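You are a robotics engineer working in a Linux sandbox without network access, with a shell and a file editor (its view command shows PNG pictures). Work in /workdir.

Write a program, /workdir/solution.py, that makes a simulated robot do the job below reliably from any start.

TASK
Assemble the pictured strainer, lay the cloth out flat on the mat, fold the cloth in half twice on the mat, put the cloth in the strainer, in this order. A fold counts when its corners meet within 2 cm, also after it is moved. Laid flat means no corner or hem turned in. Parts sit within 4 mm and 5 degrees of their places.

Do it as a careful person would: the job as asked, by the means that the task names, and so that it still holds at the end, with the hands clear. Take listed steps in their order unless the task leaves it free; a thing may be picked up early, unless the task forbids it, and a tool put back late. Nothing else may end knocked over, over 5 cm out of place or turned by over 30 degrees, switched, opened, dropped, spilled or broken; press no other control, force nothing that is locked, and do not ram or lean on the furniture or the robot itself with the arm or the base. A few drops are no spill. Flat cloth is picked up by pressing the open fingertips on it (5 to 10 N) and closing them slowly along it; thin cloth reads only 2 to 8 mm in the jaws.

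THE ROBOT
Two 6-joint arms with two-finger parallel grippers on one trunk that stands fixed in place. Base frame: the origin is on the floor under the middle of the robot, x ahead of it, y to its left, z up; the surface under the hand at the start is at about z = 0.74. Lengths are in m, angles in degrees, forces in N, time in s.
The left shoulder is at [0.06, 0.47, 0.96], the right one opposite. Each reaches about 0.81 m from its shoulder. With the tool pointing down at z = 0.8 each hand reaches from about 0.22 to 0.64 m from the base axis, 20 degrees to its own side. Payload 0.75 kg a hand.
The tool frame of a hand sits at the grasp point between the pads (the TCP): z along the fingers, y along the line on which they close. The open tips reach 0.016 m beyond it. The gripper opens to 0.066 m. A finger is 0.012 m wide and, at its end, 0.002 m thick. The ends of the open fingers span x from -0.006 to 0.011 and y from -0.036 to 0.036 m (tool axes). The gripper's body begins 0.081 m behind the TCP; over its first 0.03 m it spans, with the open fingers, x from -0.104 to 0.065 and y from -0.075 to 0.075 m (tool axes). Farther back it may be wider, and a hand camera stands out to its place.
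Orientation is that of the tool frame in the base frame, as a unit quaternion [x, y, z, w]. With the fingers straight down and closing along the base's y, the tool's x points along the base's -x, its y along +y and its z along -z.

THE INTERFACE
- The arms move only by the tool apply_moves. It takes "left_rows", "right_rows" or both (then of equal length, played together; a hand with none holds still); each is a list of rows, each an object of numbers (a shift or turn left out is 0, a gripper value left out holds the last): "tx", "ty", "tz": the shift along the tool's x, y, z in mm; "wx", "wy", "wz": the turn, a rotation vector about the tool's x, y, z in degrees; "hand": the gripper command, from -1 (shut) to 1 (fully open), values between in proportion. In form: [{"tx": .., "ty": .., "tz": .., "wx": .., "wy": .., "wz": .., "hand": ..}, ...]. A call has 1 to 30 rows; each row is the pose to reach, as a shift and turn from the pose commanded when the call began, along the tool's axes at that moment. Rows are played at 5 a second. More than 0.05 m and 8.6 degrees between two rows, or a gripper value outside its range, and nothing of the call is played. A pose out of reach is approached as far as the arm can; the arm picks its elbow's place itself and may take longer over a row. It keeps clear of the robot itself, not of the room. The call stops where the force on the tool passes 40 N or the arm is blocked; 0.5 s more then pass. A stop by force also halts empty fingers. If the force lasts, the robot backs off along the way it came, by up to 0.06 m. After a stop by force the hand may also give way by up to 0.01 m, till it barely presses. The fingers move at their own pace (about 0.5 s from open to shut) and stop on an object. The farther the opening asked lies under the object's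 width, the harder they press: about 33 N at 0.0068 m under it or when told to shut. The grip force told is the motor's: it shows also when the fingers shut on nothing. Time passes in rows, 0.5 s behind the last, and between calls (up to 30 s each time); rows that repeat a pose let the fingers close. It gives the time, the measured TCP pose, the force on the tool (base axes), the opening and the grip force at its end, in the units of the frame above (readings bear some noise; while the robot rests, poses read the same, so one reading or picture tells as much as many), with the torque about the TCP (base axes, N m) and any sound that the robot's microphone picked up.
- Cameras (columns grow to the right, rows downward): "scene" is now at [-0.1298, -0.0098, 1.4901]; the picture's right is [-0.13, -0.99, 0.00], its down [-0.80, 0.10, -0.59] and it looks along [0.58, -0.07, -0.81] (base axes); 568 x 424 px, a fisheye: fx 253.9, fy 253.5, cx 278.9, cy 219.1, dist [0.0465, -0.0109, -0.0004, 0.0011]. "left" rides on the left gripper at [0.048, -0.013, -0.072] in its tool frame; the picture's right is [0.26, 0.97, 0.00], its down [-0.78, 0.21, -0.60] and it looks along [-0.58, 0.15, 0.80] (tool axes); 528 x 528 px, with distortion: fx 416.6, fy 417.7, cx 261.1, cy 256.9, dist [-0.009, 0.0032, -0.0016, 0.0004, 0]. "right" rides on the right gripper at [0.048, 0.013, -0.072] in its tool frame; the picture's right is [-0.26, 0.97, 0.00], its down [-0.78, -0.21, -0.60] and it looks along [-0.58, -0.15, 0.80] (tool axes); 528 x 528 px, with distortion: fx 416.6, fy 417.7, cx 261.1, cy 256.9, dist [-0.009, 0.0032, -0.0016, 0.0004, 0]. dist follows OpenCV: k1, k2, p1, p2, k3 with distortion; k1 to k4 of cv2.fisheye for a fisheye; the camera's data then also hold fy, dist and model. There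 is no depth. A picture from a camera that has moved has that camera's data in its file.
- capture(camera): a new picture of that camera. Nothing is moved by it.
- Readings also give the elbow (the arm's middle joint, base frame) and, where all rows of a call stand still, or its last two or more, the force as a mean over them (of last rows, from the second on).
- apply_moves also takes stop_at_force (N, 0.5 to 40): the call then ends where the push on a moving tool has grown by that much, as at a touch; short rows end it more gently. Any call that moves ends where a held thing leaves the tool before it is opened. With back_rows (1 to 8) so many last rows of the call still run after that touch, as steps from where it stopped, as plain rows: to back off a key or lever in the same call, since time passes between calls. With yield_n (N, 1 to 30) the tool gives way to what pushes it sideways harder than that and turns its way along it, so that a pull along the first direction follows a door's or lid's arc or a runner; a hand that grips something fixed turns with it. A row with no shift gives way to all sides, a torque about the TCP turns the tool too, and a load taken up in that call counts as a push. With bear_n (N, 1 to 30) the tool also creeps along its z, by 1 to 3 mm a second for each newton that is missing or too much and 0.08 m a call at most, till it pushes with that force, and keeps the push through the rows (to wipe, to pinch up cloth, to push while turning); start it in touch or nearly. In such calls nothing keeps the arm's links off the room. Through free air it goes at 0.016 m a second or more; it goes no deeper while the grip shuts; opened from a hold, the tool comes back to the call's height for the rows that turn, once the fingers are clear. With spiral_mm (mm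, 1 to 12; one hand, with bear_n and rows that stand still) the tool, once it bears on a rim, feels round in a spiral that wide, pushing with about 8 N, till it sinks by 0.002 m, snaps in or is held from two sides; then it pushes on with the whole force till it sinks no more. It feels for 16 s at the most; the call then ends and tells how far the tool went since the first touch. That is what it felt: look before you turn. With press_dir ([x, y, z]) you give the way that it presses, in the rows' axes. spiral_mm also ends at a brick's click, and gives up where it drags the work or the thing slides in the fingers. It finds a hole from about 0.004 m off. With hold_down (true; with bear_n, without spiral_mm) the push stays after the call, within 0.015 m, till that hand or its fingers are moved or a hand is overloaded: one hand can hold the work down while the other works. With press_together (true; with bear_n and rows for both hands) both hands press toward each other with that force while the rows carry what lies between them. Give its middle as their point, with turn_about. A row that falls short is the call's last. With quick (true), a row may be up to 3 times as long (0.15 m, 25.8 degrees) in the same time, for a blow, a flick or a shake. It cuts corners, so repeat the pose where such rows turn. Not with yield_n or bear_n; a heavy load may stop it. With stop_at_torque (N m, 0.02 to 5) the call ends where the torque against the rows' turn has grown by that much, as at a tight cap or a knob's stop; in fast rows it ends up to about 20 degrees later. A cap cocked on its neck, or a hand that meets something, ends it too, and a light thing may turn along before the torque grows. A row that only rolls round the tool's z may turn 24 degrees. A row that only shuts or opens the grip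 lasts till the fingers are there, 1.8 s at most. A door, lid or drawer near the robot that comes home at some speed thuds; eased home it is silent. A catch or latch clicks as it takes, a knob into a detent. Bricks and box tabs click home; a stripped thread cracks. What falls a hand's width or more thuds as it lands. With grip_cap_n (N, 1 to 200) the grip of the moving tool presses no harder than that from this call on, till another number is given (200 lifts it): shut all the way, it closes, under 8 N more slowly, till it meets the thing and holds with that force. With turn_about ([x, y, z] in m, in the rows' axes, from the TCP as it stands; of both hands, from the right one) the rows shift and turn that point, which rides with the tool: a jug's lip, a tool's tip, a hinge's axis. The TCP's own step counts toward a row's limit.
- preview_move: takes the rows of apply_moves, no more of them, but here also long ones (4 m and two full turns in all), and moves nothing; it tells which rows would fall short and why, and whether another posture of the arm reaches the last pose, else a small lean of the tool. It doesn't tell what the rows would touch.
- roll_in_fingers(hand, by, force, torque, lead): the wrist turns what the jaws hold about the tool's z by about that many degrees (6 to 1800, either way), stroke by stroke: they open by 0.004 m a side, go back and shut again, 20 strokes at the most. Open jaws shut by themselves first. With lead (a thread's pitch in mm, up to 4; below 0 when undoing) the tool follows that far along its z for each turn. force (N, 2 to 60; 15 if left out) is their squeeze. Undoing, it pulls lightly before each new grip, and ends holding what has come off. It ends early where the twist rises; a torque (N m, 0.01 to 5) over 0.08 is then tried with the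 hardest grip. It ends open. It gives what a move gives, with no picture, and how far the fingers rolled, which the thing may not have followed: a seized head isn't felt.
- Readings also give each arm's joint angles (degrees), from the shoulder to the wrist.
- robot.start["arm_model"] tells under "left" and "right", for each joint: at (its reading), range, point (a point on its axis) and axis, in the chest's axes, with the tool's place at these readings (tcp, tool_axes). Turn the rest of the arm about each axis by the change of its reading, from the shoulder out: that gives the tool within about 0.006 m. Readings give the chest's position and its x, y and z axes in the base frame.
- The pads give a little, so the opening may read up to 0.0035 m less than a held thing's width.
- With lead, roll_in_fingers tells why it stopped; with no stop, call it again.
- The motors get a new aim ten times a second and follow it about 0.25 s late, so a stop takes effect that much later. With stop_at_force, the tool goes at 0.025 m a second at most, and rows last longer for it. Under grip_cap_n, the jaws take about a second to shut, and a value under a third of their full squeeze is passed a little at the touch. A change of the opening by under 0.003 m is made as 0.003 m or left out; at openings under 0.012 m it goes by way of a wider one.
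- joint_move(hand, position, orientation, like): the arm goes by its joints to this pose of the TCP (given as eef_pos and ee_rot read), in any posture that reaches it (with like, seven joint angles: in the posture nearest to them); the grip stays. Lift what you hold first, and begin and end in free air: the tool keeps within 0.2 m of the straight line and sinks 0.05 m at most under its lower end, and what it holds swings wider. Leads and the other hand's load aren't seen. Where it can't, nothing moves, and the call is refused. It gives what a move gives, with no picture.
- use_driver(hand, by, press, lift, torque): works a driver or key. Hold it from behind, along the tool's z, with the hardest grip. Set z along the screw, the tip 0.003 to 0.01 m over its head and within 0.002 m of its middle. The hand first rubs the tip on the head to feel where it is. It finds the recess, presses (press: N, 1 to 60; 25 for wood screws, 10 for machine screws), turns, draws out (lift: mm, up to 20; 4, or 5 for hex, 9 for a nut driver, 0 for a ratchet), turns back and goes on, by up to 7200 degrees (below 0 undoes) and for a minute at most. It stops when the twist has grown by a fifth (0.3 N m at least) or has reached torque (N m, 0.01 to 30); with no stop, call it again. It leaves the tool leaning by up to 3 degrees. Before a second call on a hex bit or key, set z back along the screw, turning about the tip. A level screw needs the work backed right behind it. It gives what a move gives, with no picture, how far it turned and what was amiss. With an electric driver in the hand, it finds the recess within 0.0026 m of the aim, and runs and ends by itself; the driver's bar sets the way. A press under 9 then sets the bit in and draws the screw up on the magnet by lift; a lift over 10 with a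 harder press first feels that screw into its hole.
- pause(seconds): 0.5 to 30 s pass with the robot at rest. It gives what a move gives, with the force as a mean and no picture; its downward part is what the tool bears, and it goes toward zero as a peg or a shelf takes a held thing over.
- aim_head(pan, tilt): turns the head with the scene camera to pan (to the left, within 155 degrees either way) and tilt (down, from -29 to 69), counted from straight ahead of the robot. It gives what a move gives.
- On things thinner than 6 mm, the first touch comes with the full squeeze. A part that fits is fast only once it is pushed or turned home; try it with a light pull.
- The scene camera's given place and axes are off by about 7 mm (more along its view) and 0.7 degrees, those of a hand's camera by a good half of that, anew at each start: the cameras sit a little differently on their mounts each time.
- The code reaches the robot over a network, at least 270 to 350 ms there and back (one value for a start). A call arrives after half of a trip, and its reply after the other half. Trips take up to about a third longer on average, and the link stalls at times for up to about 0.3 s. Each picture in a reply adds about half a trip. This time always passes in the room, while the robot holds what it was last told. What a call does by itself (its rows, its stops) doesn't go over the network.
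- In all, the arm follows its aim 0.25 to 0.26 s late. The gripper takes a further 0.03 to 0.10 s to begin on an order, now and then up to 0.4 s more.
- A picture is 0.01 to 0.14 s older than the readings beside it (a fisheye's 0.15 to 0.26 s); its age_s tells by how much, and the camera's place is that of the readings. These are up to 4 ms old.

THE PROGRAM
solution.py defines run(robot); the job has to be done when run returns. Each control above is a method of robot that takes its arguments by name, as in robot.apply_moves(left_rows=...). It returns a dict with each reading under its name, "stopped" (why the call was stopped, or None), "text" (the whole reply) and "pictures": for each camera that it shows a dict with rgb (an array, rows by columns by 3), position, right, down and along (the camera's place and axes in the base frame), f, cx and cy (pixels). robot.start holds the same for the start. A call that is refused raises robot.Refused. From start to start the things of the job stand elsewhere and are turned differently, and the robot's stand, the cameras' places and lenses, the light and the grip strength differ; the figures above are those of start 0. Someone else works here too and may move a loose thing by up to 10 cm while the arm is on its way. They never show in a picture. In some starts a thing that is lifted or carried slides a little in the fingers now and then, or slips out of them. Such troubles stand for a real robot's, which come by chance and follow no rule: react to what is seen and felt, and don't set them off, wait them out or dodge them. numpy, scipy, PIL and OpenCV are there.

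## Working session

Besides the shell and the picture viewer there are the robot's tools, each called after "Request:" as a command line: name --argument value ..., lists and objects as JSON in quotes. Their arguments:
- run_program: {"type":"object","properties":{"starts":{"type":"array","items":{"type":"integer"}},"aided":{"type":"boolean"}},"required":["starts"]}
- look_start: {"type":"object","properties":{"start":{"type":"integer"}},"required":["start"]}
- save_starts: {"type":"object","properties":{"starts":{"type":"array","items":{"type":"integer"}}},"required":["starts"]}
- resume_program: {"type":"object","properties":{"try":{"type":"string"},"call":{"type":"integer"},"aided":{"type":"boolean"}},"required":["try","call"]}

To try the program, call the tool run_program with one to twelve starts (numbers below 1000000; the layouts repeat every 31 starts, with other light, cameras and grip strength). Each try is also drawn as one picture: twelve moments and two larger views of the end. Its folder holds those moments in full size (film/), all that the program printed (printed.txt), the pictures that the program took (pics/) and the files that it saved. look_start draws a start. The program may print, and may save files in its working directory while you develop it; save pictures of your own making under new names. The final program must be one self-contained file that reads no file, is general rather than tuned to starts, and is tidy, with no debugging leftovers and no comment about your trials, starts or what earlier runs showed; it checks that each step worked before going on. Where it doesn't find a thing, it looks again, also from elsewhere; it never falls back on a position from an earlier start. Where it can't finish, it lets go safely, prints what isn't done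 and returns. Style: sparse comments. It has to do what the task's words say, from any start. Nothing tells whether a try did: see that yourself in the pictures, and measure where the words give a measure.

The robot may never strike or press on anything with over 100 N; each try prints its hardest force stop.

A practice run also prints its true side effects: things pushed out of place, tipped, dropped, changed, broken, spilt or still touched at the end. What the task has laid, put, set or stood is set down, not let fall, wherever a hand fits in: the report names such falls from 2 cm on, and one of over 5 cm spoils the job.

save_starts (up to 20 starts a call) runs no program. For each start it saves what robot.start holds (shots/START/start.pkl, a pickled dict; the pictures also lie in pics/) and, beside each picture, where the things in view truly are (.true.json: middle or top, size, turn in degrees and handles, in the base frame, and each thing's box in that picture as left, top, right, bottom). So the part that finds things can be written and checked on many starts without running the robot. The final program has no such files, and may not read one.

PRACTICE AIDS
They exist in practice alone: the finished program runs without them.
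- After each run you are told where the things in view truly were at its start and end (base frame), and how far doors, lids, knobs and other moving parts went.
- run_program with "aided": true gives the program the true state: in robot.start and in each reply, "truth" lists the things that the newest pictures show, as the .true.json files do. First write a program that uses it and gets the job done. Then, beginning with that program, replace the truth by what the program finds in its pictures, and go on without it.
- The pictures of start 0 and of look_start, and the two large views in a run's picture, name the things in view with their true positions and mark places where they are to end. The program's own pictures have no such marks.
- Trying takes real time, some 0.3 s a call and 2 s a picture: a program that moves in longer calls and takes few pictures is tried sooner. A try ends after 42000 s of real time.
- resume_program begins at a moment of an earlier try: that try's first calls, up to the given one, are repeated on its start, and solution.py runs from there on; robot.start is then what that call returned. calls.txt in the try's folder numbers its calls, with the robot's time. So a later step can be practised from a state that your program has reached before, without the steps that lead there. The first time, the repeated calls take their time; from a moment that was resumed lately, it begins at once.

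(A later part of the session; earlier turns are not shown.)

```bash
cd /workdir && cat exp/e7.py && cat dry3.py && cat build.py && cat src/85_dbg.py
```

```text
def clear_sieve(rig, mat):
    work = Assembly(rig, mat)
    for _ in range(2):
        t = truth('strain sieve')[0]
        sieve = pose(at(apply(mat, np.array(t['top']) - truth('mat')[0]['top']), TABLE), spin(wrap(t['yaw'], 90)))
        held = work.take_sieve(rig.left, sieve, 180)
        if held is not None:
            place = pose([0.37, 0.545, TABLE], sieve[:3, :3])
            rig.move(rig.left, *(T @ inverse(held) for T in (shifted(sieve, UP * 0.01), shifted(place, UP * 0.01), place)), step=0.03)
            work.let_go(rig.left, 0.026)
            return
        rig.look(rig.left)


def cloth_trials(robot, rig, mat, sieve, s, limit):
    work = Laundry(rig, mat, sieve)
    sight = None
    DBG.update(limit=limit, hems=s)

    def attempt(step, *a):
        if DBG['t'] > limit + 90:
            raise Overtime
        try:
            done = step(sight, *a)
        except Failed as e:
            dbg('TROUBLE', e); done = False
        if rig.holding:
            work.put_down()
        return done

    def report(tag, done, radius):
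        sight = work.find(work.folded, radius if done else 0.19)
        q, sides, stray = sight.rectangle()
        dbg_cloth(tag, work, DBG['pairs'] or []); dbg('shape', done, sight.area, np.round(sides * 1000), stray)
        return sight

    for t in range(6):
        k = s + 5 * t
        VARIANT.update(variant(k))
        dbg('VARIANT', s, t, VARIANT)
        sight = work.spread(sight)
        dbg_cloth('FLAT', work)
        done = attempt(work.fold_once)
        sight = report('FOLD1', done, 0.17)
        if done and sight.area < 0.62:
            done = attempt(work.fold_again)
            sight = report('FOLD2', done, 0.14)
            if done and sight.area < 0.36:
                done = attempt(work.stow, work.folded)
                sight = report('MOVED', done, 0.14)


def variant(k):
    return dict(edge=int(k % 3 > 0))


def run(robot):
    rig, mat, sieve = restore(robot)
    try:
        rig.take(robot.aim_head(pan=0, tilt=45))
        rig.park()
        clear_sieve(rig, mat)
        cloth_trials(robot, rig, mat, sieve, which(robot), LIMIT)
    except Overtime:
        dbg('OVERTIME')
    except Exception as e:
        dbg('FAILED', e, traceback.format_exc()); print('FAILED', e)


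LIMIT = 400
"""dry3.py [steps]: plans every cloth step kinematically on made-up outlines, for each place of the mat"""
import sys,os,pickle,time,numpy as np,cv2,replay,traceback
os.environ['DBGLOG']='/tmp/dbg.txt'
m=replay.module(); rows=[0]; worst={}
def play(rig,paths,widths=None,forces=None,**o):
    for i in range(len(next(iter(paths.values())))):
        for arm,p in paths.items():
            worst['jump']=max(worst.get('jump',0),np.abs(p[i]-arm.goal).max()); arm.goal=arm.q=arm.aim=p[i]; arm.width=0.002
        g=m.arm_gap({a:a.q for a in rig.arms}); worst['gap']=min(worst.get('gap',1),g)
        if g<0.003: worst[traceback.extract_stack()[-3].name+str(traceback.extract_stack()[-3].lineno)]=g
    rows[0]+=len(p); return True
def sync(rig,arm,q): arm.goal=arm.q=arm.aim=q; arm.lost=False
def stretch(w,width):
    w.through(w.line(m.at([0.48,w.place[1]],1.01),TAUT[0])); return TAUT[0]
TAUT=[0.33]; m.Laundry.stretch=stretch; m.DBG['draw']=None
m.Rig.play=play; m.Rig.sync=sync; m.Rig.rest=lambda *a:None; m.Rig.settle=lambda *a:True; m.Rig.look=lambda rig,arm=None:None; m.last_force=lambda a:0
Real=m.Sight
def made(poly):
    s=Real.__new__(Real); poly=np.array(poly,float); s.plan=plan=m.Plan(m.at(poly.mean(0),m.MAT_TOP+0.001),0.3,0.3,0.001)
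    mask=np.zeros(plan.shape,np.uint8); cv2.fillPoly(mask,[np.int32(np.round(plan.cell(poly)[:,::-1]))],1); s.mask=mask>0
    s.outline=plan.place(cv2.findContours(mask,0,1)[0][0][:,0,::-1]); s.points=plan.points[s.mask]; s.maps=[]
    s.area=s.mask.sum()*1e-6/m.SIDE**2; s.found=s.whole=True; s.middle=s.points.mean(0); s.shading=lambda p:0.02; s.unlike_corner=lambda *a:0.5; s.seen=np.ones(plan.shape,np.uint8); return s
def setup(my):
    st=pickle.load(open('state/6.pkl','rb'))[1]; rig=m.Rig.__new__(m.Rig); rig.stopped=None; rig.holding=[]
    rig.left,rig.right=rig.arms=m.Arm.__new__(m.Arm),m.Arm.__new__(m.Arm)
    for arm,name in zip(rig.arms,('left','right')):
        arm.lens=(np.array([417.,417.]),np.array([261.,257.])); arm.__dict__.update(st['arms'][name])
    d=np.array([0,my-st['mat'][1,3],0]); return m.Laundry(rig,m.shifted(st['mat'],d),m.shifted(st['sieve'],d))
def rect(c,hx,hy,a=0): return [(c+m.spin(a)@[x,y,0])[:2] for x,y in ((-hx,hy),(-hx,-hy),(hx,-hy),(hx,hy))]
if __name__=='__main__':
  for my in (-0.05,0,0.05,0.1):
    w=setup(my); p=w.place; nxt=[None]; m.Sight=lambda *a,**k:nxt[0]
    def corner(k):
        def f():
            way=np.array([0,1.,0]); sd=np.cross(m.UP,way); tip=np.array([0.42,min(my,-.01)+k,0])
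            nxt[0]=made([q[:2] for q in(tip,tip+(way+sd)*.08,tip+way*.3,tip+(way-sd)*.08)])
            w.look(np.array([0.6,my+0.33,0.74])); return w.open_out(made([(0.68,my+0.38),(0.58,my+0.39),(0.55,my+0.3),(0.57,my+0.25),(0.6,my+0.23),(0.66,my+0.27)]),int(k*100)%3)
        return f
    def hem(poly):
        s=made(poly); w.look(s.middle); return w.lay_by_corners(s,s.pairs()[:3])
    def var(f,**k):
        def g(): m.VARIANT.update(k); return f()
        return g
    one=lambda:(w.look(p),w.fold_once(made(rect(p,.135,.135,2))))[1]
    def two():
        c=m.at([0.383,my+np.clip(-my,-.025,.025)],m.MAT_TOP); w.look(c,.17); return w.fold_again(made(rect(c,.069,.135,2)))
    def stow(real=True):
        def f():
            w.look(w.folded,.14); r=w.stow(made(rect(w.folded,.069,.069,2)),w.sieve[:3,3]+m.UP*m.MESH_HEIGHT if real else w.folded); w.look(w.sieve[:3,3],.13); return r
        return f
    def only(poly,k):
        s=made(poly); w.look(s.middle); return w.lay_by_corners(s,[q for q in s.pairs() if (q[1].place+q[2].place)[0]*k>2*k*s.middle[0]+.1])
    tri=lambda:hem([(0.30,my+0.2),(0.30,my-0.12),(0.385,my-0.173),(0.53,my+0.057)])
    steps=dict(corner=corner(0),corner2=corner(.04),tri=var(tri,hem=0,hem_release='back'),tri2=var(lambda:hem([(0.30,my+0.16),(0.30,my-0.16),(0.45,my-0.02)]),hem_release='low'),
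        far=var(lambda:only(rect(p,.135,.135),1),hem=1,hem_release='plain'),near0=var(lambda:only(rect(p,.135,.135),-1),near=0),near1=var(lambda:only(rect(p,.135,.135),-1),near=1),
        one=var(one,edge=1),one0=var(one,edge=0),two=two,stow=stow(),mock=stow(False))
    out=[]
    for name,f in steps.items():
        m.Rig.mean=0
        if sys.argv[1:] and name not in sys.argv[1:]: continue
        TAUT[0]=0.25 if name=='tri2' else 0.33; rows[0]=0; worst.clear(); t=time.time(); m.dbg('=====',my,name)
        try: r=f()
        except m.Failed as e: r='FAILED '+str(e); m.dbg(traceback.format_exc()); w.rig.holding=[]
        if w.rig.holding: w.put_down()
        print(my,name,r,'rows',rows[0],'cpu %.1f'%(time.time()-t),{k:round(float(v),3) for k,v in worst.items()},flush=True)
"""build.py MAIN [final | RUN:CALL...]: concatenates src/ with the given main into solution.py; starts embed stored calibrations"""
import sys,glob,re,pickle,zlib,base64
main=sys.argv[1]; final=sys.argv[2:]==['final']
parts=[f for f in sorted(glob.glob('/workdir/src/[0-8]*.py')) if not(final and 'dbg' in f)]+main.split('+')
s=''.join(open(f).read() for f in parts)
if final: s=''.join(l for l in s.splitlines(True) if not l.rstrip().endswith('# DBG')); s=re.sub(r'\n{4,}','\n\n\n',s).rstrip()+'\n'
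else:
    states={}
    for spec in sys.argv[2:]:
        if spec=='fresh':
            for g in glob.glob('/workdir/state/*.pkl'):
                st=pickle.load(open(g,'rb'))[1]; states[-1-st['start']]=dict(st,truth={'mat':st['truth']['mat']})
            continue
        run,call=spec.split(':'); t=[float(l.split()[1]) for l in open(f'/workdir/runs/{run}/calls.txt') if l.split()[0]==call][0]
        states[t]=pickle.load(open(f"/workdir/state/{re.search(r'start([0-9]+)',run)[1]}.pkl",'rb'))[1]
    s+='\n\nrun = recorded(run)\nSTATES = '+repr(base64.b64encode(zlib.compress(pickle.dumps(states))).decode())+'\n'
open('/workdir/solution.py','w').write(s); compile(s,'solution.py','exec')

# ---- debugging (development builds only)
import pickle, time, os, traceback, gc, ctypes
LIBC = ctypes.CDLL(None); LIBC.mallopt(-3, 131072); LIBC.mallopt(-1, 131072); LIBC.mallopt(-8, 1)
DBG = dict(hems=0, limit=1e9, calls=[], notes=[], t=0.0, truth={}, n=0, pics=0, file=None, draw=os.environ.get('DRAW'))
np.set_printoptions(suppress=True, precision=4, linewidth=200)


def dbg(*a):
    if DBG['file'] is None:
        DBG['file'] = open(os.environ.get('DBGLOG', 'dbg.txt'), 'w')
    print(f"[{DBG['n']} {DBG['t']:.0f}s p{DBG['pics']}]", *[np.round(x, 4) if isinstance(x, (float, np.ndarray)) else x for x in a], file=DBG['file'], flush=True)


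def note(tag, **k):
    DBG['notes'].append((tag, DBG['n'], k))


def dbg_view(view):
    view.index = DBG['pics']
    note('view', index=view.index, T=view.T, arm=view.arm.name if view.arm else None, cloth=DBG['truth'].get('cloth'))


def dbg_play(rig, paths, forces, last):
    if rig.stopped:
        dbg('STOPPED', rig.stopped)
    for arm in paths:
        if last:
            note('play', arm=arm.name, goal=arm.goal, q=arm.q, aim=arm.aim, way=arm.way, bias=arm.bias, n=len(paths[arm]), force=(forces or {}).get(arm), T=arm.tool(), G=arm.tool(arm.goal), width=arm.width)


def dbg_fit(pairs, T, seen, agree):
    if DBG['draw']:
        ims = {}
        for (shape, view), e in zip(pairs, seen):
            k = 3 if view.fisheye else 1.5
            if view not in ims:
                ims[view] = cv2.resize(np.ascontiguousarray(view.raw[..., ::-1]), None, fx=k, fy=k, interpolation=cv2.INTER_CUBIC)
            for pts, col in ((shape.outline(view, T)[1], (255, 0, 0)), (e[1], (0, 0, 255))):
                for u in pts:
                    cv2.circle(ims[view], tuple(int(x) for x in np.clip(((u + .5) * k - .5) * 8, -9999, 99999)), 9, col, -1, cv2.LINE_AA, 3)
        DBG['fits'] = DBG.get('fits', 0) + 1
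        for view, im in ims.items():
            cv2.putText(im, f'{agree:.2f}', (5, 40), 0, 0.8, (0, 255, 255), 2)
            cv2.imwrite(f"{DBG['draw']}/fit_{DBG['fits']:03d}_{view.index:03d}.png", im)


def mm(d):
    return np.round(np.asarray(d) * ([1000] * 3 + [57.3] * 3)[:np.shape(d)[-1]], 1)


def dbg_image(name, im):
    if DBG['draw']:
        cv2.imwrite(f"{DBG['draw']}/{name}_{DBG['pics']:03d}.png", im)


def truth(name):
    return DBG['truth'].get(name)


class Recorder:
    def __init__(s, robot):
        s.robot, s.start, s.Refused = robot, robot.start, robot.Refused
        s.keep(robot.start)

    def keep(s, r):
        DBG['t'] = r.get('time_s', DBG['t'])
        names = {t['name'] for t in r.get('truth') or []}
        for n in names:
            DBG['truth'][n] = [t for t in r['truth'] if t['name'] == n]

    def __getattr__(s, name):
        def call(**k):
            try:
                r = getattr(s.robot, name)(**k)
            except s.Refused as e:
                DBG['calls'].append((name, k, str(e))); dbg('REFUSED', name, e)
                raise
            if name == 'capture':
                gc.collect(); LIBC.malloc_trim(0)
            DBG['n'] += 1; DBG["pics"] += len(r.get("pictures", {})); s.keep(r)
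            DBG['calls'].append((name, k, {a: (b if a != 'pictures' else {c: {x: y for x, y in p.items() if x != 'rgb'} for c, p in b.items()}) for a, b in r.items()}))
            if 'sound' in r['text'] or 'heard' in r['text']:
                dbg('SOUND', [l for l in r['text'].split('\n') if 'sound' in l or 'heard' in l])
            return r
        return call


def recorded(fn):
    def run(robot):
        t0 = time.process_time()
        try:
            fn(Recorder(robot))
        except BaseException:
            dbg(traceback.format_exc())
            raise
        finally:
            dbg('cpu', time.process_time() - t0)
            if not os.environ.get('DBGLOG'):
                pickle.dump((robot.start, DBG['calls'], DBG['notes']), open('log.pkl', 'wb'))
    return run



def last_force(arm):
    return [c for c in DBG['calls'] if not isinstance(c[2], str)][-1][2].get(arm.name + '_ft_force')


def dbg_sight(s):
    note('sight', views=[v.index for v in s.views], centre=s.plan.points[s.plan.shape[0] // 2, s.plan.shape[1] // 2], cloth=DBG['truth'].get('cloth'))
    if DBG['draw']:
        ims = []
        for v in s.views:
            rgb, seen = s.plan.map(v, v.rgb)
            im = np.ascontiguousarray(np.uint8(np.clip(rgb * seen[..., None], 0, 255))[..., ::-1])
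            c = np.round(s.plan.cell(s.outline)).astype(int)
            im[c[:, 0], c[:, 1]] = (255, 0, 0)
            ims.append(im[::-1, ::-1])
        cv2.imwrite(f"{DBG['draw']}/sight_{DBG['pics']:03d}.png", np.hstack(ims))


SIGS = {0: (.275, .09, 1.066), 1: (.363, .208, 1.044), 2: (.418, .251, .985), 3: (.281, .069, 1.068), 4: (.328, .13, .984), 5: (.343, .087, 1.006), 6: (.333, .12, 1.039), 7: (.328, .132, 1.026), 8: (.275, .091, 1.062), 9: (.324, .144, 1.061), 10: (.336, .111, 1.033), 11: (.355, .221, 1.027), 12: (.374, .239, .985), 13: (.322, .146, 1.0), 14: (.321, .15, 1.04), 15: (.261, .126, 1.073)}


def which(robot):
    return min(SIGS, key=lambda s: norm(np.array(SIGS[s]) - robot.start['left_eef_pos']))


def true_corners(mat):
    c = np.array(truth('cloth')[0]['own_corners'])
    return apply(mat, c - truth('mat')[0]['top'])


def show(tag, mat):
    c = true_corners(mat)
    dbg(tag, 'open', truth('cloth')[0]['lies_open'], 'top', truth('cloth')[0]['top_z'], np.round((c - [0, mat[1, 3], MAT_TOP]) * 1000).astype(int).tolist(),
        'sides', np.round(norm(c - np.roll(c, -1, 0)) * 1000).astype(int))
    return c


def restore(robot):
    import zlib, base64
    states = pickle.loads(zlib.decompress(base64.b64decode(STATES)))
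    st = states[min(states, key=lambda k: abs(k - robot.start['time_s']))] if robot.start['time_s'] else states[-1 - which(robot)]
    rig = Rig.__new__(Rig)
    rig.robot, rig.stopped, rig.holding = robot, None, []
    rig.left, rig.right = rig.arms = Arm.__new__(Arm), Arm.__new__(Arm)
    rig.scene_error, rig.scene_balance = st['scene']
    for arm, name in zip(rig.arms, ('left', 'right')):
        arm.lens = (np.array([417., 417.]), np.array([261., 257.]))
        arm.__dict__.update(st['arms'][name])
    rig.rest(0.5)
    for arm in rig.arms:
        arm.goal, arm.lost = arm.q, True
    DBG['truth'] = {**st['truth'], **DBG['truth']}
    dbg('restored', st['start'])
    note('cal', mat=st['mat'], cams={a.name: (a.balance, a.fingers) for a in rig.arms} | {'scene': (rig.scene_balance, None)}, true_mat=np.array(truth('mat')[0]['top']))
    return rig, st['mat'], st['sieve']



def dbg_cloth(tag, work, pairs=None):
    if not truth('cloth'):
        return
    c = true_corners(work.mat)
    DBG['corners'] = c
    if pairs is None:
        return show(tag, work.mat)
    dbg(tag, 'open', truth('cloth')[0]['lies_open'], 'gaps', [(mm(c[a] - c[b]).round().astype(int).tolist(), int(round((c[a, 2] - MAT_TOP) * 1000))) for a, b in pairs],
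        'most', int(1000 * norm(c[:, None] - c[None]).max()), mm(c - [0, work.mat[1, 3], MAT_TOP]).round().astype(int).tolist())


def dbg_ids(work, p, count=1):
    return np.argsort(norm(true_corners(work.mat)[:, :2] - p[:2]))[:count].tolist() if truth('cloth') else [0] * count


def dbg_off(work, p):
    return int(1000 * norm(true_corners(work.mat)[:, :2] - p[:2]).min()) if truth('cloth') else -1


def dbg_widths(work):
    return [round(arm.width * 1000, 1) for arm in work.rig.arms]


class Overtime(Exception):
    pass


def dbg_time():
    if DBG['t'] > DBG['limit']:
        raise Overtime


def dbg_pairs(work, crease, closing):
    """Each corner on one side of the crease with the corner nearest to its mirror image."""
    if not truth('cloth'):
        return []
    c, n = true_corners(work.mat), toward(closing)
    side = (c - crease) @ n
    order = np.argsort(side)
    mirror = c - 2 * side[:, None] * n
    a, b = order[:2]; p, q = order[2:]
    return [(a, p), (b, q)] if norm(mirror[a] - c[p]) + norm(mirror[b] - c[q]) < norm(mirror[a] - c[q]) + norm(mirror[b] - c[p]) else [(a, q), (b, p)]


def dbg_flat(work):
    c = true_corners(work.mat)
    return truth('cloth')[0]['lies_open'] >= 0.94 and norm(c - np.roll(c, -1, 0)).min() > 0.252 and min(norm(c[0] - c[2]), norm(c[1] - c[3])) > 0.355
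```

```bash
cd /workdir && cat src/20_arm.py
```

```text
# ---------------------------------------------------------------- arms

JOINTS = [0, 1, 3, 4, 5, 6]
FULL_OPEN = 0.066
TIP = 0.016
# The soft joints: spring rates, sag per N m of gravity torque and half the friction band.
STIFFNESS = np.array([43.0, 265.0, 227.0, 10.4, 37.0, 10.4])
SAG = np.radians([0.0, 0.19, 0.22, 1.6, 0.6, 0.0])
BAND = np.radians([0.22, 0.58, 0.35, 0.08, 0.05, 0.2])
# Spread of the unknown errors: the arm's base pose, the joints' zeros and the camera's mount.
ERROR_SPREAD = np.r_[[0.005] * 3, [0.01] * 3, [0.015] * 3, [0.05] * 3, [0.003] * 3, [0.005] * 3]
SAFE_HEIGHT = 0.87
FOREARM_RADIUS = 0.03
HAND = Shape([[(-8, -22, -30), (8, 22, 0)], [(-18, -46, -81), (18, 46, -30)], [(-35, -76, -102), (35, 76, -76)],
              [(-122, -25, -150), (0, 25, -100)], [(30, -27, -100), (65, 27, -66)], [(-35, -35, -230), (35, 35, -100)]],
             None, spacing=15)
HAND_CORNERS = np.array([corner for box in HAND.boxes for corner in itertools.product(*box.T)])


def tips(T):
    return apply(T, [0, 0, TIP])


def hand_gap(A, B):
    return min(HAND.distance(A, apply(B, HAND.points)), HAND.distance(B, apply(A, HAND.points)))


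def arm_gap(joints):
    """The least distance between the two arms' hands and forearms at these joint angles."""
    hands = [arm.tool(q) for arm, q in joints.items()]
    forearms = [np.linspace(*arm.chain(q)[1][[2, 4]], 20) for arm, q in joints.items()]
    return min(hand_gap(*hands), *(HAND.distance(T, line) - FOREARM_RADIUS for T, line in zip(hands, forearms[::-1])))


class Arm:
    """Kinematics, calibration and command state of one arm. Joint angles are as the motors read them."""

    def __init__(self, name, start):
        model = start['arm_model'][name]
        chest = np.array(start['chest position'])
        self.name = name
        self.side = 1 if name == 'left' else -1
        self.home = np.radians(model['at'])[JOINTS]
        self.limits = np.radians(model['range'])[JOINTS]
        self.points = np.array(model['point'])[JOINTS] + chest
        self.axes = unit(np.array(model['axis'])[JOINTS])
        self.tcp = pose(np.array(model['tcp']) + chest, orthonormal(np.array(model['tool_axes']).T))
        self.shoulder = self.points[1]
        camera = View(start['pictures'][name], 1)
        self.given_mount, self.lens = inverse(self.tcp) @ camera.given, (camera.f, camera.c)
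        self.set_errors(np.zeros(18))
        self.q = self.goal = self.aim = self.home.copy()
        self.lost = True
        self.way = np.zeros(6)
        self.bias = np.zeros(6)
        self.width = start[name + '_width']
        self.balance = np.ones(3)
        self.fingers = None

    def set_errors(self, errors):
        self.base = nudged(pose(self.shoulder), errors[:6]) @ pose(-self.shoulder)
        self.zeros = errors[6:12]
        self.mount = nudged(self.given_mount, errors[12:])

    def chain(self, q):
        R, t = np.eye(3), np.zeros(3)
        points, axes = np.empty((6, 3)), np.empty((6, 3))
        for i in range(6):
            points[i], axes[i] = R @ self.points[i] + t, R @ self.axes[i]
            Q = turn(axes[i] * (q[i] - self.home[i]))
            R, t = Q @ R, Q @ (t - points[i]) + points[i]
        return pose(t, R) @ self.tcp, points, axes

    def jacobian(self, q):
        T, points, axes = self.chain(q)
        return T, np.r_[np.cross(axes, T[:3, 3] - points).T, axes.T]

    def solve(self, target, q):
        """Joint angles that put the nominal chain at the target, or None."""
        for _ in range(30):
            T, J = self.jacobian(q)
            error = difference(target, T)
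            if np.abs(error).max() < 2e-5:
                return q
            step = np.linalg.solve(J.T @ J + 1e-6 * np.eye(6), J.T @ error)
            q = q + step * min(1, 0.6 / np.abs(step).max())
        return None

    def tool(self, q=None):
        """Where the tool truly is."""
        return self.base @ self.chain((self.q if q is None else q) + self.zeros)[0]

    def reach(self, T, near=None, margin=3.0):
        """Joint angles for a true tool pose, elbow up and clear of the trunk, limits and singularities, or None."""
        target = inverse(self.base) @ T
        wrist = apply(target, [0, 0, -norm(self.points[4] - self.tcp[:3, 3])])
        if (np.abs(wrist) < [0.18, 0.25, 1.09]).all() or (np.abs(apply(target, HAND_CORNERS)) < [0.162, 0.19, 0.97]).all(1).any():
            return None
        wrist = wrist - self.shoulder
        if norm(wrist) > norm(self.points[2] - self.shoulder) + norm(self.points[4] - self.points[2]):
            return None
        if near is None:
            q = np.radians([heading(wrist) * self.axes[0, 2], 20, 95, 0, 50, 0])
            seed, _, axes = self.chain(q)
            q[5] = difference(target, seed)[3:] @ axes[5]
        else:
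            q = near + self.zeros
        q = self.solve(target, q)
        if q is None:
            return None
        q = wrap(q, 2 * np.pi) - self.zeros
        low = np.maximum(self.limits[:, 0], np.radians([-180, -180, 22, -110, 8, -180]))
        high = np.minimum(self.limits[:, 1], np.radians([180, 180, 165, 110, 180, 180]))
        return q if np.all((q > low + np.radians(margin)) & (q < high - np.radians(margin))) else None

    def command(self, q, force):
        """The joint command that brings the arm to q against gravity and friction, and pushes with force."""
        T, points, axes = self.chain(q)
        masses = [((points[1] + points[2]) / 2, 0.8, 1), ((points[2] + points[4]) / 2, 0.7, 2),
                  (points[4] + 0.09 * T[:3, 2], 0.6, 5)]
        gravity = sum((np.cross(p - points, -9.8 * m * UP) * axes).sum(1) * (np.arange(6) <= last)
                      for p, m, last in masses)
        torque = np.cross(axes, T[:3, 3] - points) @ force
        return q - SAG * gravity + BAND * self.way + self.bias + torque / STIFFNESS

    def read(self, reply):
        q = np.radians(reply[self.name + '_joint angles'])[JOINTS]
        T, J = self.jacobian(q)
        error = np.array(reply[self.name + '_eef_pos']) - T[:3, 3]
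        self.q = q + J[:3].T @ np.linalg.solve(J[:3] @ J[:3].T + 0.01 * np.eye(3), error)
        self.width = reply[self.name + '_width']
        self.grip_force = reply[self.name + '_grasp_force']

    def bearing(self, p):
        return heading(np.asarray(p)[:2] - self.shoulder[:2])

    def drawn_in(self, T, distance):
        return shifted(T, -toward(self.bearing(T[:3, 3])) * distance)

    def leaned_out(self, R, p, degrees):
        return turn(np.cross(toward(self.bearing(p)), UP) * np.radians(degrees)) @ R

    def viewpoint(self, target, R, distance, pixel_row=-0.2):
        """The tool pose from which the hand camera sees the target, a little off the fingers' side of the picture."""
        ray = R @ self.mount[:3, :3] @ unit([0, pixel_row, 1])
        return pose(target - ray * distance - R @ self.mount[:3, 3], R)


class Rig:
    """The robot: both arms, in true poses, and the cameras."""

    def __init__(self, robot):
        self.robot = robot
        self.left, self.right = self.arms = Arm('left', robot.start), Arm('right', robot.start)
        self.scene_error = np.zeros(6)
        self.scene_balance = np.ones(3)
        self.stopped = None
        self.holding = []

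    def other(self, arm):
        return self.right if arm is self.left else self.left

    def take(self, reply):
        for arm in self.arms:
            arm.read(reply)
        self.stopped = reply['stopped'] or next((line for line in reply['text'].splitlines() if 'out of reach' in line), None)

    def look(self, arm=None):
        """A picture of the arm's hand camera, or of the scene camera."""
        name = arm.name if arm else 'scene'
        picture = self.robot.capture(camera=name)['pictures'][name]
        if arm is None:
            view = View(picture, self.scene_balance)
            view.T = nudged(view.given, self.scene_error)
        else:
            view = View(picture, arm.balance, arm.fingers)
            q = arm.solve(view.given @ inverse(arm.given_mount), arm.q)
            view.q = arm.q = arm.q if q is None else q
            view.T = arm.tool() @ arm.mount
        view.arm = arm
        dbg_view(view)  # DBG
        return view

    def rise(self, arm, height, width=None):
        """Straight up, drawing in toward the shoulder if the arm would not reach."""
        T = arm.tool(arm.goal)
        for inward in np.arange(0, 0.2, 0.01):
            goal = arm.drawn_in(shifted(T, UP * height), inward)
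            if arm.reach(goal, arm.goal) is not None:
                return self.move(arm, goal, step=0.025, width=width)

    def look_at(self, arm, target, yaw, lean, distance, pixel_row=-0.1):
        """A picture of the target from the reachable pose nearest to the wanted one."""
        for extra in (0, 4, 8, 12, 16, 20, 24, 28, 32, 36, 40, 45, 50, -8, -16, -24):
            R = arm.leaned_out(tool_down(yaw, lean), target, extra)
            T = arm.viewpoint(target, R, distance + 0.002 * max(extra, 0), pixel_row)
            if T[2, 3] > SAFE_HEIGHT and arm.reach(T, margin=4) is not None and self.way({arm: T}):
                self.go({arm: T})
                return [self.look(arm)]
        return []

    def rest(self, seconds):
        self.take(self.robot.pause(seconds=seconds))

    def sync(self, arm, q):
        """Go to q by a joint move, after which the commanded pose is known."""
        arm.way, arm.bias = np.sign(q - arm.q), np.zeros(6)
        aim = arm.command(q, np.zeros(3))
        T = arm.chain(aim)[0]
        with contextlib.suppress(self.robot.Refused):
            self.take(self.robot.joint_move(hand=arm.name, position=T[:3, 3].tolist(),
                                            orientation=Rotation.from_matrix(T[:3, :3]).as_quat().tolist(),
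                                            like=np.insert(np.degrees(aim), 2, 0.0).tolist()))
            arm.goal, arm.aim, arm.lost = q, aim, False

    def play(self, paths, widths=None, forces=None, **options):
        """Follow joint paths of equal length. Widths and forces may be given per arm, as one value or one per row."""
        count = len(next(iter(paths.values())))
        aims, grips = {}, {}
        for arm, path in paths.items():
            push = np.broadcast_to((forces or {}).get(arm, np.zeros(3)), (count, 3))
            aims[arm] = [arm.aim]
            for before, q, force in zip([arm.goal] + list(path), path, push):
                arm.way = np.where(np.abs(q - before) > np.radians(0.03), np.sign(q - before), arm.way)
                aims[arm].append(arm.command(q, force))
            if (widths or {}).get(arm) is not None:
                grips[arm] = np.broadcast_to(widths[arm], count)
            arm.goal = path[-1]
        rows = []
        for i in range(count):
            steps = [difference(arm.chain(a[i + 1])[0], arm.chain(a[i])[0]) for arm, a in aims.items()]
            parts = int(max(max(norm(s[:3]) / 0.048, np.degrees(norm(s[3:])) / 8.3) for s in steps)) + 1
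            rows += [(i, {arm: a[i] + (a[i + 1] - a[i]) * k / parts for arm, a in aims.items()})
                     for k in range(1, parts + 1)]
        for first in range(0, len(rows), 30):
            batch = rows[first:first + 30]
            call = {arm.name + '_rows': [self.row(arm, row[arm], grips[arm][i] if arm in grips else None)
                                         for i, row in batch] for arm in paths}
            self.take(self.robot.apply_moves(**call, **options))
            for arm in paths:
                arm.aim = batch[-1][1][arm]
            dbg_play(self, paths, forces, first + 30 >= len(rows))  # DBG
            if self.stopped:
                for arm in paths:
                    arm.goal, arm.lost, arm.bias = arm.q, True, np.zeros(6)
                    arm.aim = arm.command(arm.q, np.zeros(3))
                return False
        return True

    @staticmethod
    def row(arm, aim, width):
        step = inverse(arm.chain(arm.aim)[0]) @ arm.chain(aim)[0]
        values = np.r_[step[:3, 3] * 1000, np.degrees(rotvec(step[:3, :3]))]
        row = dict(zip(('tx', 'ty', 'tz', 'wx', 'wy', 'wz'), values.tolist()))
        if width is not None:
            row['hand'] = float(np.clip(2 * width / FULL_OPEN - 1, -1, 1))
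        return row

    @staticmethod
    def lines(routes, step, begin=None):
        """Joint paths along straight lines through each arm's poses, all arms passing them together."""
        paths = {arm: [begin[arm] if begin else arm.goal] for arm in routes}
        for leg in zip(*routes.values()):
            starts = [arm.tool(paths[arm][-1]) for arm in routes]
            moves = [difference(T, S) for T, S in zip(leg, starts)]
            count = int(max(max(norm(m[:3]) / step, np.degrees(norm(m[3:])) / 7) for m in moves)) + 1
            for arm, S, m in zip(routes, starts, moves):
                for k in range(1, count + 1):
                    T = nudged(S, m * k / count)
                    ways = (arm.reach(arm.drawn_in(T, inward), paths[arm][-1], margin=0) for inward in np.arange(0, 0.08, 0.003))
                    q = next((q for q in ways if q is not None), None)
                    if q is None or np.abs(q - paths[arm][-1]).max() > 1:
                        raise Failed(f'the {arm.name} arm does not reach its way')
                    paths[arm].append(q)
        return {arm: path[1:] for arm, path in paths.items()}

    def follow(self, routes, step=0.035, **options):
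        for arm, route in routes.items():
            arm.bias = arm.bias * np.exp(-norm(route[-1][:3, 3] - arm.tool(arm.goal)[:3, 3]) / 0.1)
        return self.play(self.lines(routes, step), **options)

    def move(self, arm, *poses, step=0.035, width=None, force=np.zeros(3), **options):
        return self.follow({arm: poses}, step, widths={arm: width}, forces={arm: force}, **options)

    def travel(self, goals, widths=None):
        """Free moves by the joints, for hands that are above the things on the table."""
        paths = {}
        for arm, T in goals.items():
            q = arm.reach(T, margin=0)
            if q is None:
                raise Failed(f'the {arm.name} arm does not reach its goal')
            if arm.lost:
                self.sync(arm, arm.q)
            paths[arm], arm.bias = q, np.zeros(6)
        count = 1
        for arm, q in paths.items():
            marks = [arm.tool(arm.goal + (q - arm.goal) * t) for t in np.linspace(0, 1, 9)]
            moves = np.array([difference(b, a) for a, b in zip(marks, marks[1:])])
            count = max(count, int(8 * max(norm(moves[:, :3]).max() / 0.044, np.degrees(norm(moves[:, 3:]).max()) / 7.8)) + 1)
        return self.play({arm: np.linspace(arm.goal, q, count + 1)[1:] for arm, q in paths.items()},
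                         widths if isinstance(widths, dict) else dict.fromkeys(paths, widths))

    def way(self, goals):
        """Stages of free moves to the goals in which the arms keep apart, or None."""
        def apart(stages):
            joints = [{arm: arm.goal for arm in self.arms}]
            for stage in stages:
                joints.append(joints[-1] | {arm: arm.reach(T, margin=0) for arm, T in stage.items()})
            return all(q is not None for qs in joints for q in qs.values()) and all(
                arm_gap({arm: a[arm] + (b[arm] - a[arm]) * t for arm in a}) > least
                for a, b in zip(joints, joints[1:]) for t in np.linspace(0.1, 1, 12))

        least = min(0.008, arm_gap({arm: arm.goal for arm in self.arms}))
        free = [arm for arm in self.arms if arm not in self.holding]
        back = {arm: shifted(arm.tool(arm.goal), [0, 0.09 * arm.side, 0.01]) for arm in free}
        short = {arm: shifted(T, [0, 0.09 * arm.side, 0.01]) for arm, T in goals.items()}
        parked = {arm: self.parked(arm) for arm in free}
        ways = [[goals], [short, goals], [back, goals], [back, short, goals], [parked, goals], [back, parked, goals],
                [parked, short, goals]]
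        return next(filter(apart, ways), None)

    def go(self, goals, widths=FULL_OPEN):
        """Free moves at a safe height; a free arm makes room."""
        for _ in range(3):
            for arm in self.arms:
                if arm not in self.holding and tips(arm.tool())[2] < SAFE_HEIGHT - 0.025:
                    self.rise(arm, SAFE_HEIGHT - tips(arm.tool(arm.goal))[2])
            way = self.way(goals)
            dbg('NO WAY') if not way else None  # DBG
            if way and all(self.travel(stage, widths) for stage in way):
                return
            for arm in set(self.arms) - set(self.holding):
                with contextlib.suppress(Failed):
                    self.move(arm, shifted(arm.tool(arm.goal), [0, 0.05 * arm.side, 0]))
        raise Failed('the hands are in each other\'s way')

    def settle(self, arms, tolerance=0.001, turn_tolerance=0.5, tries=4):
        """Correct what sag and friction have left between the arms and their goals."""
        for _ in range(tries):
            off = [arm for arm in arms if not self.arrived(arm, tolerance, turn_tolerance)]
            if not off:
                return True
            for arm in off:
                error = arm.goal - arm.q
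                error[np.abs(error) < np.radians([0.05, 0.05, 0.05, 0.12, 0.08, 0.25])] = 0
                arm.way = np.where(error * arm.way > 0, arm.way, np.where(error == 0, arm.way, np.sign(error) * 0.9))
                arm.bias = arm.bias + 0.7 * np.clip(error, -0.04, 0.04)
            self.play({arm: [arm.goal] for arm in off})
        return all(self.arrived(arm, tolerance, turn_tolerance) for arm in arms)

    @staticmethod
    def arrived(arm, tolerance, turn_tolerance):
        error = difference(arm.tool(arm.goal), arm.tool())
        return norm(error[:3]) < tolerance and np.degrees(norm(error[3:])) < turn_tolerance

    def grip(self, arms, width, force=np.zeros(3), **options):
        return self.play({arm: [arm.goal] for arm in arms}, {arm: width for arm in arms},
                         {arm: force for arm in arms}, **options)

    @staticmethod
    def parked(arm):
        return pose([0.34, 0.56 * arm.side, 0.98], tool_down(0))

    def park(self, *arms):
        away = [arm for arm in arms or self.arms if norm(difference(arm.tool(), self.parked(arm))) > 0.05 or arm.width < 0.06]
        if away:
            self.go({arm: self.parked(arm) for arm in away})
```

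```bash
cd /workdir && cat src/60_cloth_vision.py && cat src/10_core.py
```

```text
# ---------------------------------------------------------------- seeing the cloth

SIDE = 0.27
STRIPE = 0.035
Corner = collections.namedtuple('Corner', 'place inward angle doubt index')


def stripes(view):
    return ramp(view.red, 0.2, 0.5) * ramp(view.blue, -0.36, -0.26) * ~view.dark


def linen(view):
    """How much each pixel looks like the cloth. Paper is told from it by being a little bluer."""
    pale = ramp(view.blue, -0.34, -0.25) * ramp(view.red, -0.07, -0.01) * ramp(view.blue, 0.03, -0.02) * ~view.dark
    plain = (pale > 0.9) & (view.red < 0.1)
    striped = plain & (blur(stripes(view), 3) > 0.02)
    if striped.sum() < 30:
        return pale
    paper = plain & (blur((view.blue - np.median(view.blue[striped]) - 0.036) * plain, 2.5) > 0)
    paper = cv2.morphologyEx(np.uint8(paper), cv2.MORPH_OPEN, disc(2))
    count, labels, stats, _ = cv2.connectedComponentsWithStats(paper)
    sheets = np.isin(labels, np.flatnonzero(stats[:, cv2.CC_STAT_AREA] > 500)) & (paper > 0)
    return pale * (1 - cv2.dilate(np.uint8(sheets), disc(3)))


def cloth_places(view):
    """Where the scene camera shows bright, faintly striped patches on the table, the likeliest first."""
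    plan = Plan([0.51, 0, TABLE + 0.015], 0.28, 0.67, 0.003)
    pale, red, light, seen = plan.map(view, linen(view), view.red, view.light)
    patch = cv2.morphologyEx(np.uint8((pale > 0.5) & (light > np.median(light[seen]) + 0.1)), cv2.MORPH_OPEN, disc(3))
    count, labels, _, middles = cv2.connectedComponentsWithStats(patch)
    lines = ramp(red - cv2.morphologyEx(red, cv2.MORPH_OPEN, disc(3)), 0.03, 0.1) * cv2.erode(patch, disc(2))
    weights = np.bincount(labels.ravel(), lines.ravel(), count)
    return [plan.place(middles[i, ::-1]) for i in np.argsort(-weights)[:2] if weights[i] > 3]


def line_through(points):
    """A point on the line that fits the points, and its direction."""
    line = cv2.fitLine(np.float32(points[:, :2] * 1000), cv2.DIST_HUBER, 2, 0.01, 0.001).ravel().astype(float)
    return at(line[2:] / 1000, points[0, 2]), at(line[:2], 0)


def crossing(a, b):
    return a[0] + a[1] * np.linalg.lstsq(np.c_[a[1], -b[1]], b[0] - a[0], rcond=None)[0][0]


class Sight:
    """The cloth's footprint as the views show it."""

    def __init__(self, views, centre, half=0.3, step=0.001):
        self.views = views
        for view in views:
            hands = cv2.morphologyEx(np.uint8(view.dark), cv2.MORPH_OPEN, disc(6))
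            view.hidden = view.hidden | (cv2.dilate(hands, disc(8)) > 0)
        self.plan = plan = Plan(centre + UP * 0.001, half, half, step)
        mask = (blur(hull(plan, views, linen), 1) > 0.5).astype(np.uint8)
        mask = cv2.morphologyEx(cv2.morphologyEx(mask, cv2.MORPH_OPEN, disc(0.002 / step)), cv2.MORPH_CLOSE, disc(0.003 / step))
        self.maps = [plan.map(view, stripes(view), view.light) for view in views]
        self.red, seen = np.max([(red * seen, seen) for red, _, seen in self.maps], 0)
        count, labels = cv2.connectedComponents(mask)
        weights = np.bincount(labels.ravel(), self.red.ravel() * mask.ravel(), count)
        mask = np.uint8((labels == np.argmax(weights)) & (mask > 0))
        contours = cv2.findContours(mask, cv2.RETR_EXTERNAL, cv2.CHAIN_APPROX_NONE)[0]
        self.mask = cv2.drawContours(mask, contours, -1, 1, -1) > 0
        self.outline = plan.place(contours[0][:, 0, ::-1]) if contours else np.zeros((0, 3))
        self.points = plan.points[self.mask]
        self.area = self.mask.sum() * (step / SIDE) ** 2
        self.found = self.area > 0.06 and weights.max() * step ** 2 > 5e-5
        self.middle = (self.points.min(0) + self.points.max(0)) / 2 if self.found else centre
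        self.seen = cv2.erode(np.uint8(seen), disc(3), borderValue=0)
        self.whole = self.found and plan.read(self.seen, self.outline).mean() > 0.995
        dbg_sight(self)  # DBG

    def inward(self, p, radius=0.03):
        near = self.points[norm(self.points[:, :2] - p[:2]) < radius]
        return unit(at(near.mean(0) - p, 0))

    def gap(self, p):
        return norm(self.outline[:, :2] - p[:2]).min()

    def walk(self, start, steps):
        return self.outline[(start + np.asarray(steps)) % len(self.outline)]

    def shading(self, p):
        """How unevenly the cloth round p is lit: little where it lies flat."""
        near = (norm(self.plan.points[..., :2] - p[:2]) < 0.022) & (cv2.erode(np.uint8(self.mask), disc(1)) > 0)
        samples = [light[near & seen & (red < 0.05)] for red, light, seen in self.maps]
        return np.mean([sample.std() for sample in samples if len(sample) > 40] or [0.1])

    def unlike_corner(self, place, inward):
        """How poorly the stripes near place match those of the cloth's corners, which have one beside either hem."""
        along = np.arange(0.006, 0.034, 0.002)[:, None]
        misfits = []
        for u, v in itertools.permutations([spin(45) @ inward, spin(-45) @ inward]):
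            stripe = max(self.plan.read(self.red, place + u * along + v * (gap + slope * (along - 0.006))).mean()
                         - abs(gap - STRIPE) / 0.04 - 0.7 * abs(slope)
                         for gap in STRIPE + np.linspace(-0.01, 0.01, 11) for slope in np.linspace(-0.3, 0.3, 7))
            margin = self.plan.read(self.red, place + u * along + v * np.arange(0.003, 0.022, 0.002)[:, None, None]).mean()
            misfits.append(1.8 * (1 - max(stripe, 0)) + 15 * min(margin, 0.1))
        return min(misfits)

    def corners(self):
        """The convex corners of the outline, those most like a corner of flat cloth first."""
        out, reach = self.outline, 22
        back, ahead = unit(np.roll(out, reach, 0) - out), unit(np.roll(out, -reach, 0) - out)
        sharpness = np.where(self.plan.read(self.mask, out + unit(back + ahead) * 0.006) > 0.5, (back * ahead).sum(1), -1)
        found = []
        for i in np.flatnonzero((sharpness >= maximum_filter1d(sharpness, 2 * reach, mode='wrap')) & (sharpness > -0.7)):
            legs = [self.walk(i, way * np.arange(6, 34)) for way in (1, -1)]
            lines = [line_through(leg) for leg in legs]
            ways = [way * np.sign(way @ (leg[-1] - leg[0])) for (_, way), leg in zip(lines, legs)]
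            angle, place = np.degrees(np.arccos(np.clip(ways[0] @ ways[1], -1, 1))), crossing(*lines)
            blunt, inward = min(self.gap(place), 0.015), unit(ways[0] + ways[1])
            place = place if blunt < 0.005 else out[i]
            doubt = (max(angle - 90, 0) / 29 + blunt / 0.03 + min(self.shading(out[i]), 0.1) / 0.042 + self.unlike_corner(place, inward)
                     + 3 * (self.plan.read(self.seen, place[None])[0] < 0.5))
            found.append(Corner(place, inward, angle, doubt, i))
        return sorted(found, key=lambda corner: corner.doubt)

    def legs(self, corner):
        """The points up to which the outline runs straight from the corner, both ways."""
        for way in (1, -1):
            walk = self.walk(corner.index, way * np.arange(130))
            bows = [np.abs(np.cross(walk[:n] - corner.place, unit(walk[n] - corner.place))[:, 2]).max() for n in range(20, 130)]
            yield walk[19 + np.argmax(np.r_[bows, 1] > 0.005)]

    def off_hem(self, a, b):
        """How far the outline between two corners is from being a straight edge as long as the cloth's side."""
        count = wrap(b.index - a.index, len(self.outline))
        edge = self.walk(a.index, np.arange(abs(count) + 1, dtype=int) * int(np.sign(count)))
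        bow = np.abs(np.cross(edge - a.place, unit(b.place - a.place))[:, 2]).max()
        return abs(norm(b.place - a.place) - SIDE) + bow

    def pairs(self):
        """Pairs of corners that may be neighbouring corners of the cloth, with their doubts, the likeliest first."""
        found = [(a.doubt + b.doubt + min(self.off_hem(a, b) / 0.02, 2), a, b) for a, b in itertools.combinations(self.corners, 2)
                 if 0.14 < norm(a.place - b.place) < SIDE + 0.025]
        return sorted(found, key=lambda pair: pair[0])

    def quad(self):
        """The crossings of four straight lines along the outline: near left, near right, far right and far left."""
        box = np.array([at(p, self.plan.z) for p in cv2.boxPoints(cv2.minAreaRect(np.float32(self.outline[:, :2])))])
        for band in (0.03, 0.012, 0.008):
            lines = []
            for a, b in zip(box, np.roll(box, -1, 0)):
                along, across = ((self.outline - a) @ np.c_[unit(b - a), np.cross(unit(b - a), UP)]).T
                near = self.outline[(np.abs(across) < band) & (np.abs(along - norm(b - a) / 2) < 0.42 * norm(b - a))]
                lines.append(line_through(np.r_[near, [a, b]]))
            box = np.array([crossing(lines[i - 1], lines[i]) for i in range(4)])
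        return np.array(sorted(box, key=lambda p: (heading(p - box.mean(0)) - 90) % 360))

    def rectangle(self):
        """The quad's corners as the outline has them, its side lengths, and how far the outline strays from it."""
        quad = self.quad()
        ends = list(zip(quad, np.roll(quad, -1, 0)))
        marks = np.concatenate([np.linspace(a, b, 60) for a, b in ends])
        distances = norm(marks[:, None, :2] - self.outline[None, :, :2])
        stray = max(distances.min(0).max(), distances.min(1).max())
        places = [corner.place for corner in self.corners]
        corners = np.array([min(places + [p], key=lambda q: norm(q - p) or 0.012) for p in quad])
        return corners, np.array([norm(b - a) for a, b in ends]), stray
"""Assemble the strainer, lay the cloth flat, fold it twice and put it in the strainer."""
import collections
import contextlib
import functools
import itertools

import cv2
import numpy as np
from scipy.ndimage import map_coordinates, maximum_filter1d
from scipy.spatial.transform import Rotation

TABLE = 0.74
MAT_TOP = TABLE + 0.004
UP = np.array([0.0, 0.0, 1.0])


class Failed(Exception):
    """A step that could not be completed."""


# ---------------------------------------------------------------- geometry

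def unit(v):
    v = np.asarray(v, float)
    return v / np.maximum(np.linalg.norm(v, axis=-1, keepdims=True), 1e-12)


def norm(v):
    return np.linalg.norm(v, axis=-1)


def turn(rotvec):
    return cv2.Rodrigues(np.asarray(rotvec, float))[0]


def rotvec(R):
    return Rotation.from_matrix(R).as_rotvec()


def spin(degrees):
    return turn(UP * np.radians(degrees))


def heading(v):
    return np.degrees(np.arctan2(v[1], v[0]))


def toward(degrees):
    return spin(degrees)[:, 0]


def wrap(degrees, period=360):
    return (degrees + period / 2) % period - period / 2


def at(p, z):
    return np.array([p[0], p[1], z], float)


def pose(p, R=np.eye(3)):
    T = np.eye(4)
    T[:3, :3], T[:3, 3] = R, p
    return T


def apply(T, points):
    return np.asarray(points, float) @ T[:3, :3].T + T[:3, 3]


def inverse(T):
    return pose(-T[:3, :3].T @ T[:3, 3], T[:3, :3].T)


def shifted(T, v):
    return pose(T[:3, 3] + v, T[:3, :3])


def backed(T, distance):
    return shifted(T, -T[:3, 2] * distance)


def nudged(T, x):
    """T shifted by x[:3] and turned about its own origin by x[3:], in base axes."""
    return pose(T[:3, 3] + x[:3], turn(x[3:]) @ T[:3, :3])


def difference(A, B):
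    """The nudge that takes B to A."""
    return np.r_[A[:3, 3] - B[:3, 3], rotvec(A[:3, :3] @ B[:3, :3].T)]


def orthonormal(M):
    U, _, V = np.linalg.svd(np.asarray(M, float))
    return U @ V


def tool_down(yaw, lean=0.0, lean_heading=None):
    """Fingers down, the hand camera looking along yaw; the tips then swung by lean toward lean_heading."""
    axis = np.cross(toward(yaw if lean_heading is None else lean_heading), UP)
    return turn(axis * np.radians(lean)) @ spin(yaw) @ np.diag([-1.0, 1.0, -1.0])


def least_squares(residuals, x, scale=1.0, steps=5):
    """Gauss-Newton with Cauchy weights; x is in units of its prior spread about zero."""
    x = np.array(x, float)
    for _ in range(steps):
        r = residuals(x)
        J = np.stack([(residuals(x + 1e-3 * e) - r) / 1e-3 for e in np.eye(len(x))], 1)
        w = 1 / (1 + (r / scale) ** 2)
        x -= np.linalg.solve(J.T @ (J * w[:, None]) + np.eye(len(x)), J.T @ (w * r) + x)
    return x


def disc(radius):
    size = 2 * int(round(radius)) + 1
    return cv2.getStructuringElement(cv2.MORPH_ELLIPSE, (size, size))


def blur(image, sigma):
    return cv2.GaussianBlur(np.asarray(image, np.float32), (0, 0), sigma)


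def largest(mask):
    count, labels, stats, _ = cv2.connectedComponentsWithStats(mask.astype(np.uint8))
    if count < 2:
        return np.zeros(mask.shape, bool)
    return labels == 1 + np.argmax(stats[1:, cv2.CC_STAT_AREA])


# ---------------------------------------------------------------- pictures

class View:
    """One picture with its lens, its pose T and colour features."""

    def __init__(self, picture, balance, hidden=None):
        self.raw = np.asarray(picture['rgb'])[..., :3]
        axes = np.array([picture['right'], picture['down'], picture['along']]).T
        self.given = self.T = pose(picture['position'], orthonormal(axes))
        self.f = np.array([picture['f'], picture.get('fy', picture['f'])])
        self.c = np.array([picture['cx'], picture['cy']])
        self.dist = np.array(picture['dist'], float)
        self.fisheye = picture['model'] == 'fisheye'
        self.hidden = np.zeros(self.raw.shape[:2], bool) if hidden is None else hidden
        self.develop(balance)

    def develop(self, balance):
        self.rgb = self.raw.astype(np.float32) * np.float32(balance)
        logs = np.log(blur(self.rgb, 0.5 if self.fisheye else 0.8) + 4)
        self.red = logs[..., 0] - logs[..., 1]
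        self.blue = logs[..., 2] - logs[..., 1]
        self.light = logs[..., 1]
        self.dark = self.raw.max(2) < 55

    @property
    def eye(self):
        return self.T[:3, 3]

    def project(self, points):
        X = (np.asarray(points, float) - self.eye) @ self.T[:3, :3]
        d = self.dist
        if self.fisheye:
            r = np.hypot(X[..., 0], X[..., 1]) + 1e-12
            t = np.arctan2(r, X[..., 2])
            gain = t * np.polyval([d[3], d[2], d[1], d[0], 1], t * t) / r
            return X[..., :2] * gain[..., None] * self.f + self.c
        z = np.maximum(X[..., 2], 1e-3)
        x, y = X[..., 0] / z, X[..., 1] / z
        r2 = np.minimum(x * x + y * y, 2)
        k = np.polyval([d[4], d[1], d[0], 1], r2)
        u = x * k + 2 * d[2] * x * y + d[3] * (r2 + 2 * x * x)
        v = y * k + 2 * d[3] * x * y + d[2] * (r2 + 2 * y * y)
        return np.stack([u, v], -1) * self.f + self.c

    def own_rays(self, pixels):
        K = np.array([[self.f[0], 0, self.c[0]], [0, self.f[1], self.c[1]], [0, 0, 1]])
        undistort = cv2.fisheye.undistortPoints if self.fisheye else cv2.undistortPoints
        flat = undistort(np.asarray(pixels, float).reshape(-1, 1, 2), K, self.dist).reshape(-1, 2)
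        return np.c_[flat, np.ones(len(flat))]

    def land(self, own_rays, z):
        rays = own_rays @ self.T[:3, :3].T
        return self.eye + rays * ((z - self.eye[2]) / rays[:, 2])[:, None]

    @staticmethod
    def sample(image, pixels, outside=0.0):
        return map_coordinates(np.asarray(image, np.float32), [pixels[..., 1], pixels[..., 0]], order=1, cval=outside)


class Plan:
    """A level grid onto which pictures are mapped; rows run along x, columns along y."""

    def __init__(self, centre, half_x, half_y, step):
        self.step = step
        self.origin = np.array([centre[0] - half_x, centre[1] - half_y])
        self.z = centre[2]
        self.shape = (int(round(2 * half_x / step)) + 1, int(round(2 * half_y / step)) + 1)
        self.points = self.place(np.stack(np.indices(self.shape), -1))

    def place(self, cells):
        xy = self.origin + np.asarray(cells) * self.step
        return np.concatenate([xy, np.full(xy.shape[:-1] + (1,), self.z)], -1)

    def cell(self, points):
        return (np.asarray(points)[..., :2] - self.origin) / self.step

    def map(self, view, *images):
        """The images on the grid, and last where the view sees it."""
        uv = view.project(self.points).astype(np.float32)
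        maps = [cv2.remap(np.asarray(i, np.float32), uv, None, cv2.INTER_LINEAR) for i in images + (~view.hidden,)]
        return maps[:-1] + [maps[-1] > 0.99]

    def read(self, image, points):
        return View.sample(image, self.cell(points)[..., ::-1])

    def box(self, mask):
        """Middle, side lengths and heading of the smallest rectangle round the mask."""
        centre, size, angle = cv2.minAreaRect(np.argwhere(mask).astype(np.float32))
        return self.place(centre), np.array(size) * self.step, angle
```

```bash
cd /workdir && LEGS=1 python3 dry3.py one far 2>&1 | tail -12; grep -E "=====|no leg" /tmp/dbg.txt | uniq -c | head -60
```

```text
-0.05 far True rows 113 cpu 2.7 {'jump': 0.161, 'gap': 0.013}
-0.05 one FAILED the hands do not reach across the cloth rows 21 cpu 3.8 {'jump': 0.121, 'gap': 0.02}
0 far True rows 116 cpu 2.6 {'jump': 0.183, 'gap': 0.025}
0 one FAILED the hands do not reach across the cloth rows 22 cpu 3.9 {'jump': 0.145, 'gap': 0.024}
0.05 far True rows 113 cpu 2.8 {'jump': 0.185, 'gap': 0.012}
0.05 one FAILED the hands do not reach across the cloth rows 21 cpu 3.6 {'jump': 0.122, 'gap': 0.02}
0.1 far FAILED no two corners of the cloth are in reach rows 14 cpu 1.3 {'jump': 0.101, 'gap': 0.021}
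0.1 one FAILED the hands do not reach across the cloth rows 1 cpu 3.8 {'jump': 0.0, 'gap': 0.021}
      1 [0 0s p0] ===== -0.05 far
      1 [0 0s p0] ===== -0.05 one
      1 [0 0s p0] ===== 0 far
      1 [0 0s p0] ===== 0 one
      1 [0 0s p0] ===== 0.05 far
      1 [0 0s p0] ===== 0.05 one
      1 [0 0s p0] ===== 0.1 far
      1 [0 0s p0] ===== 0.1 one
```

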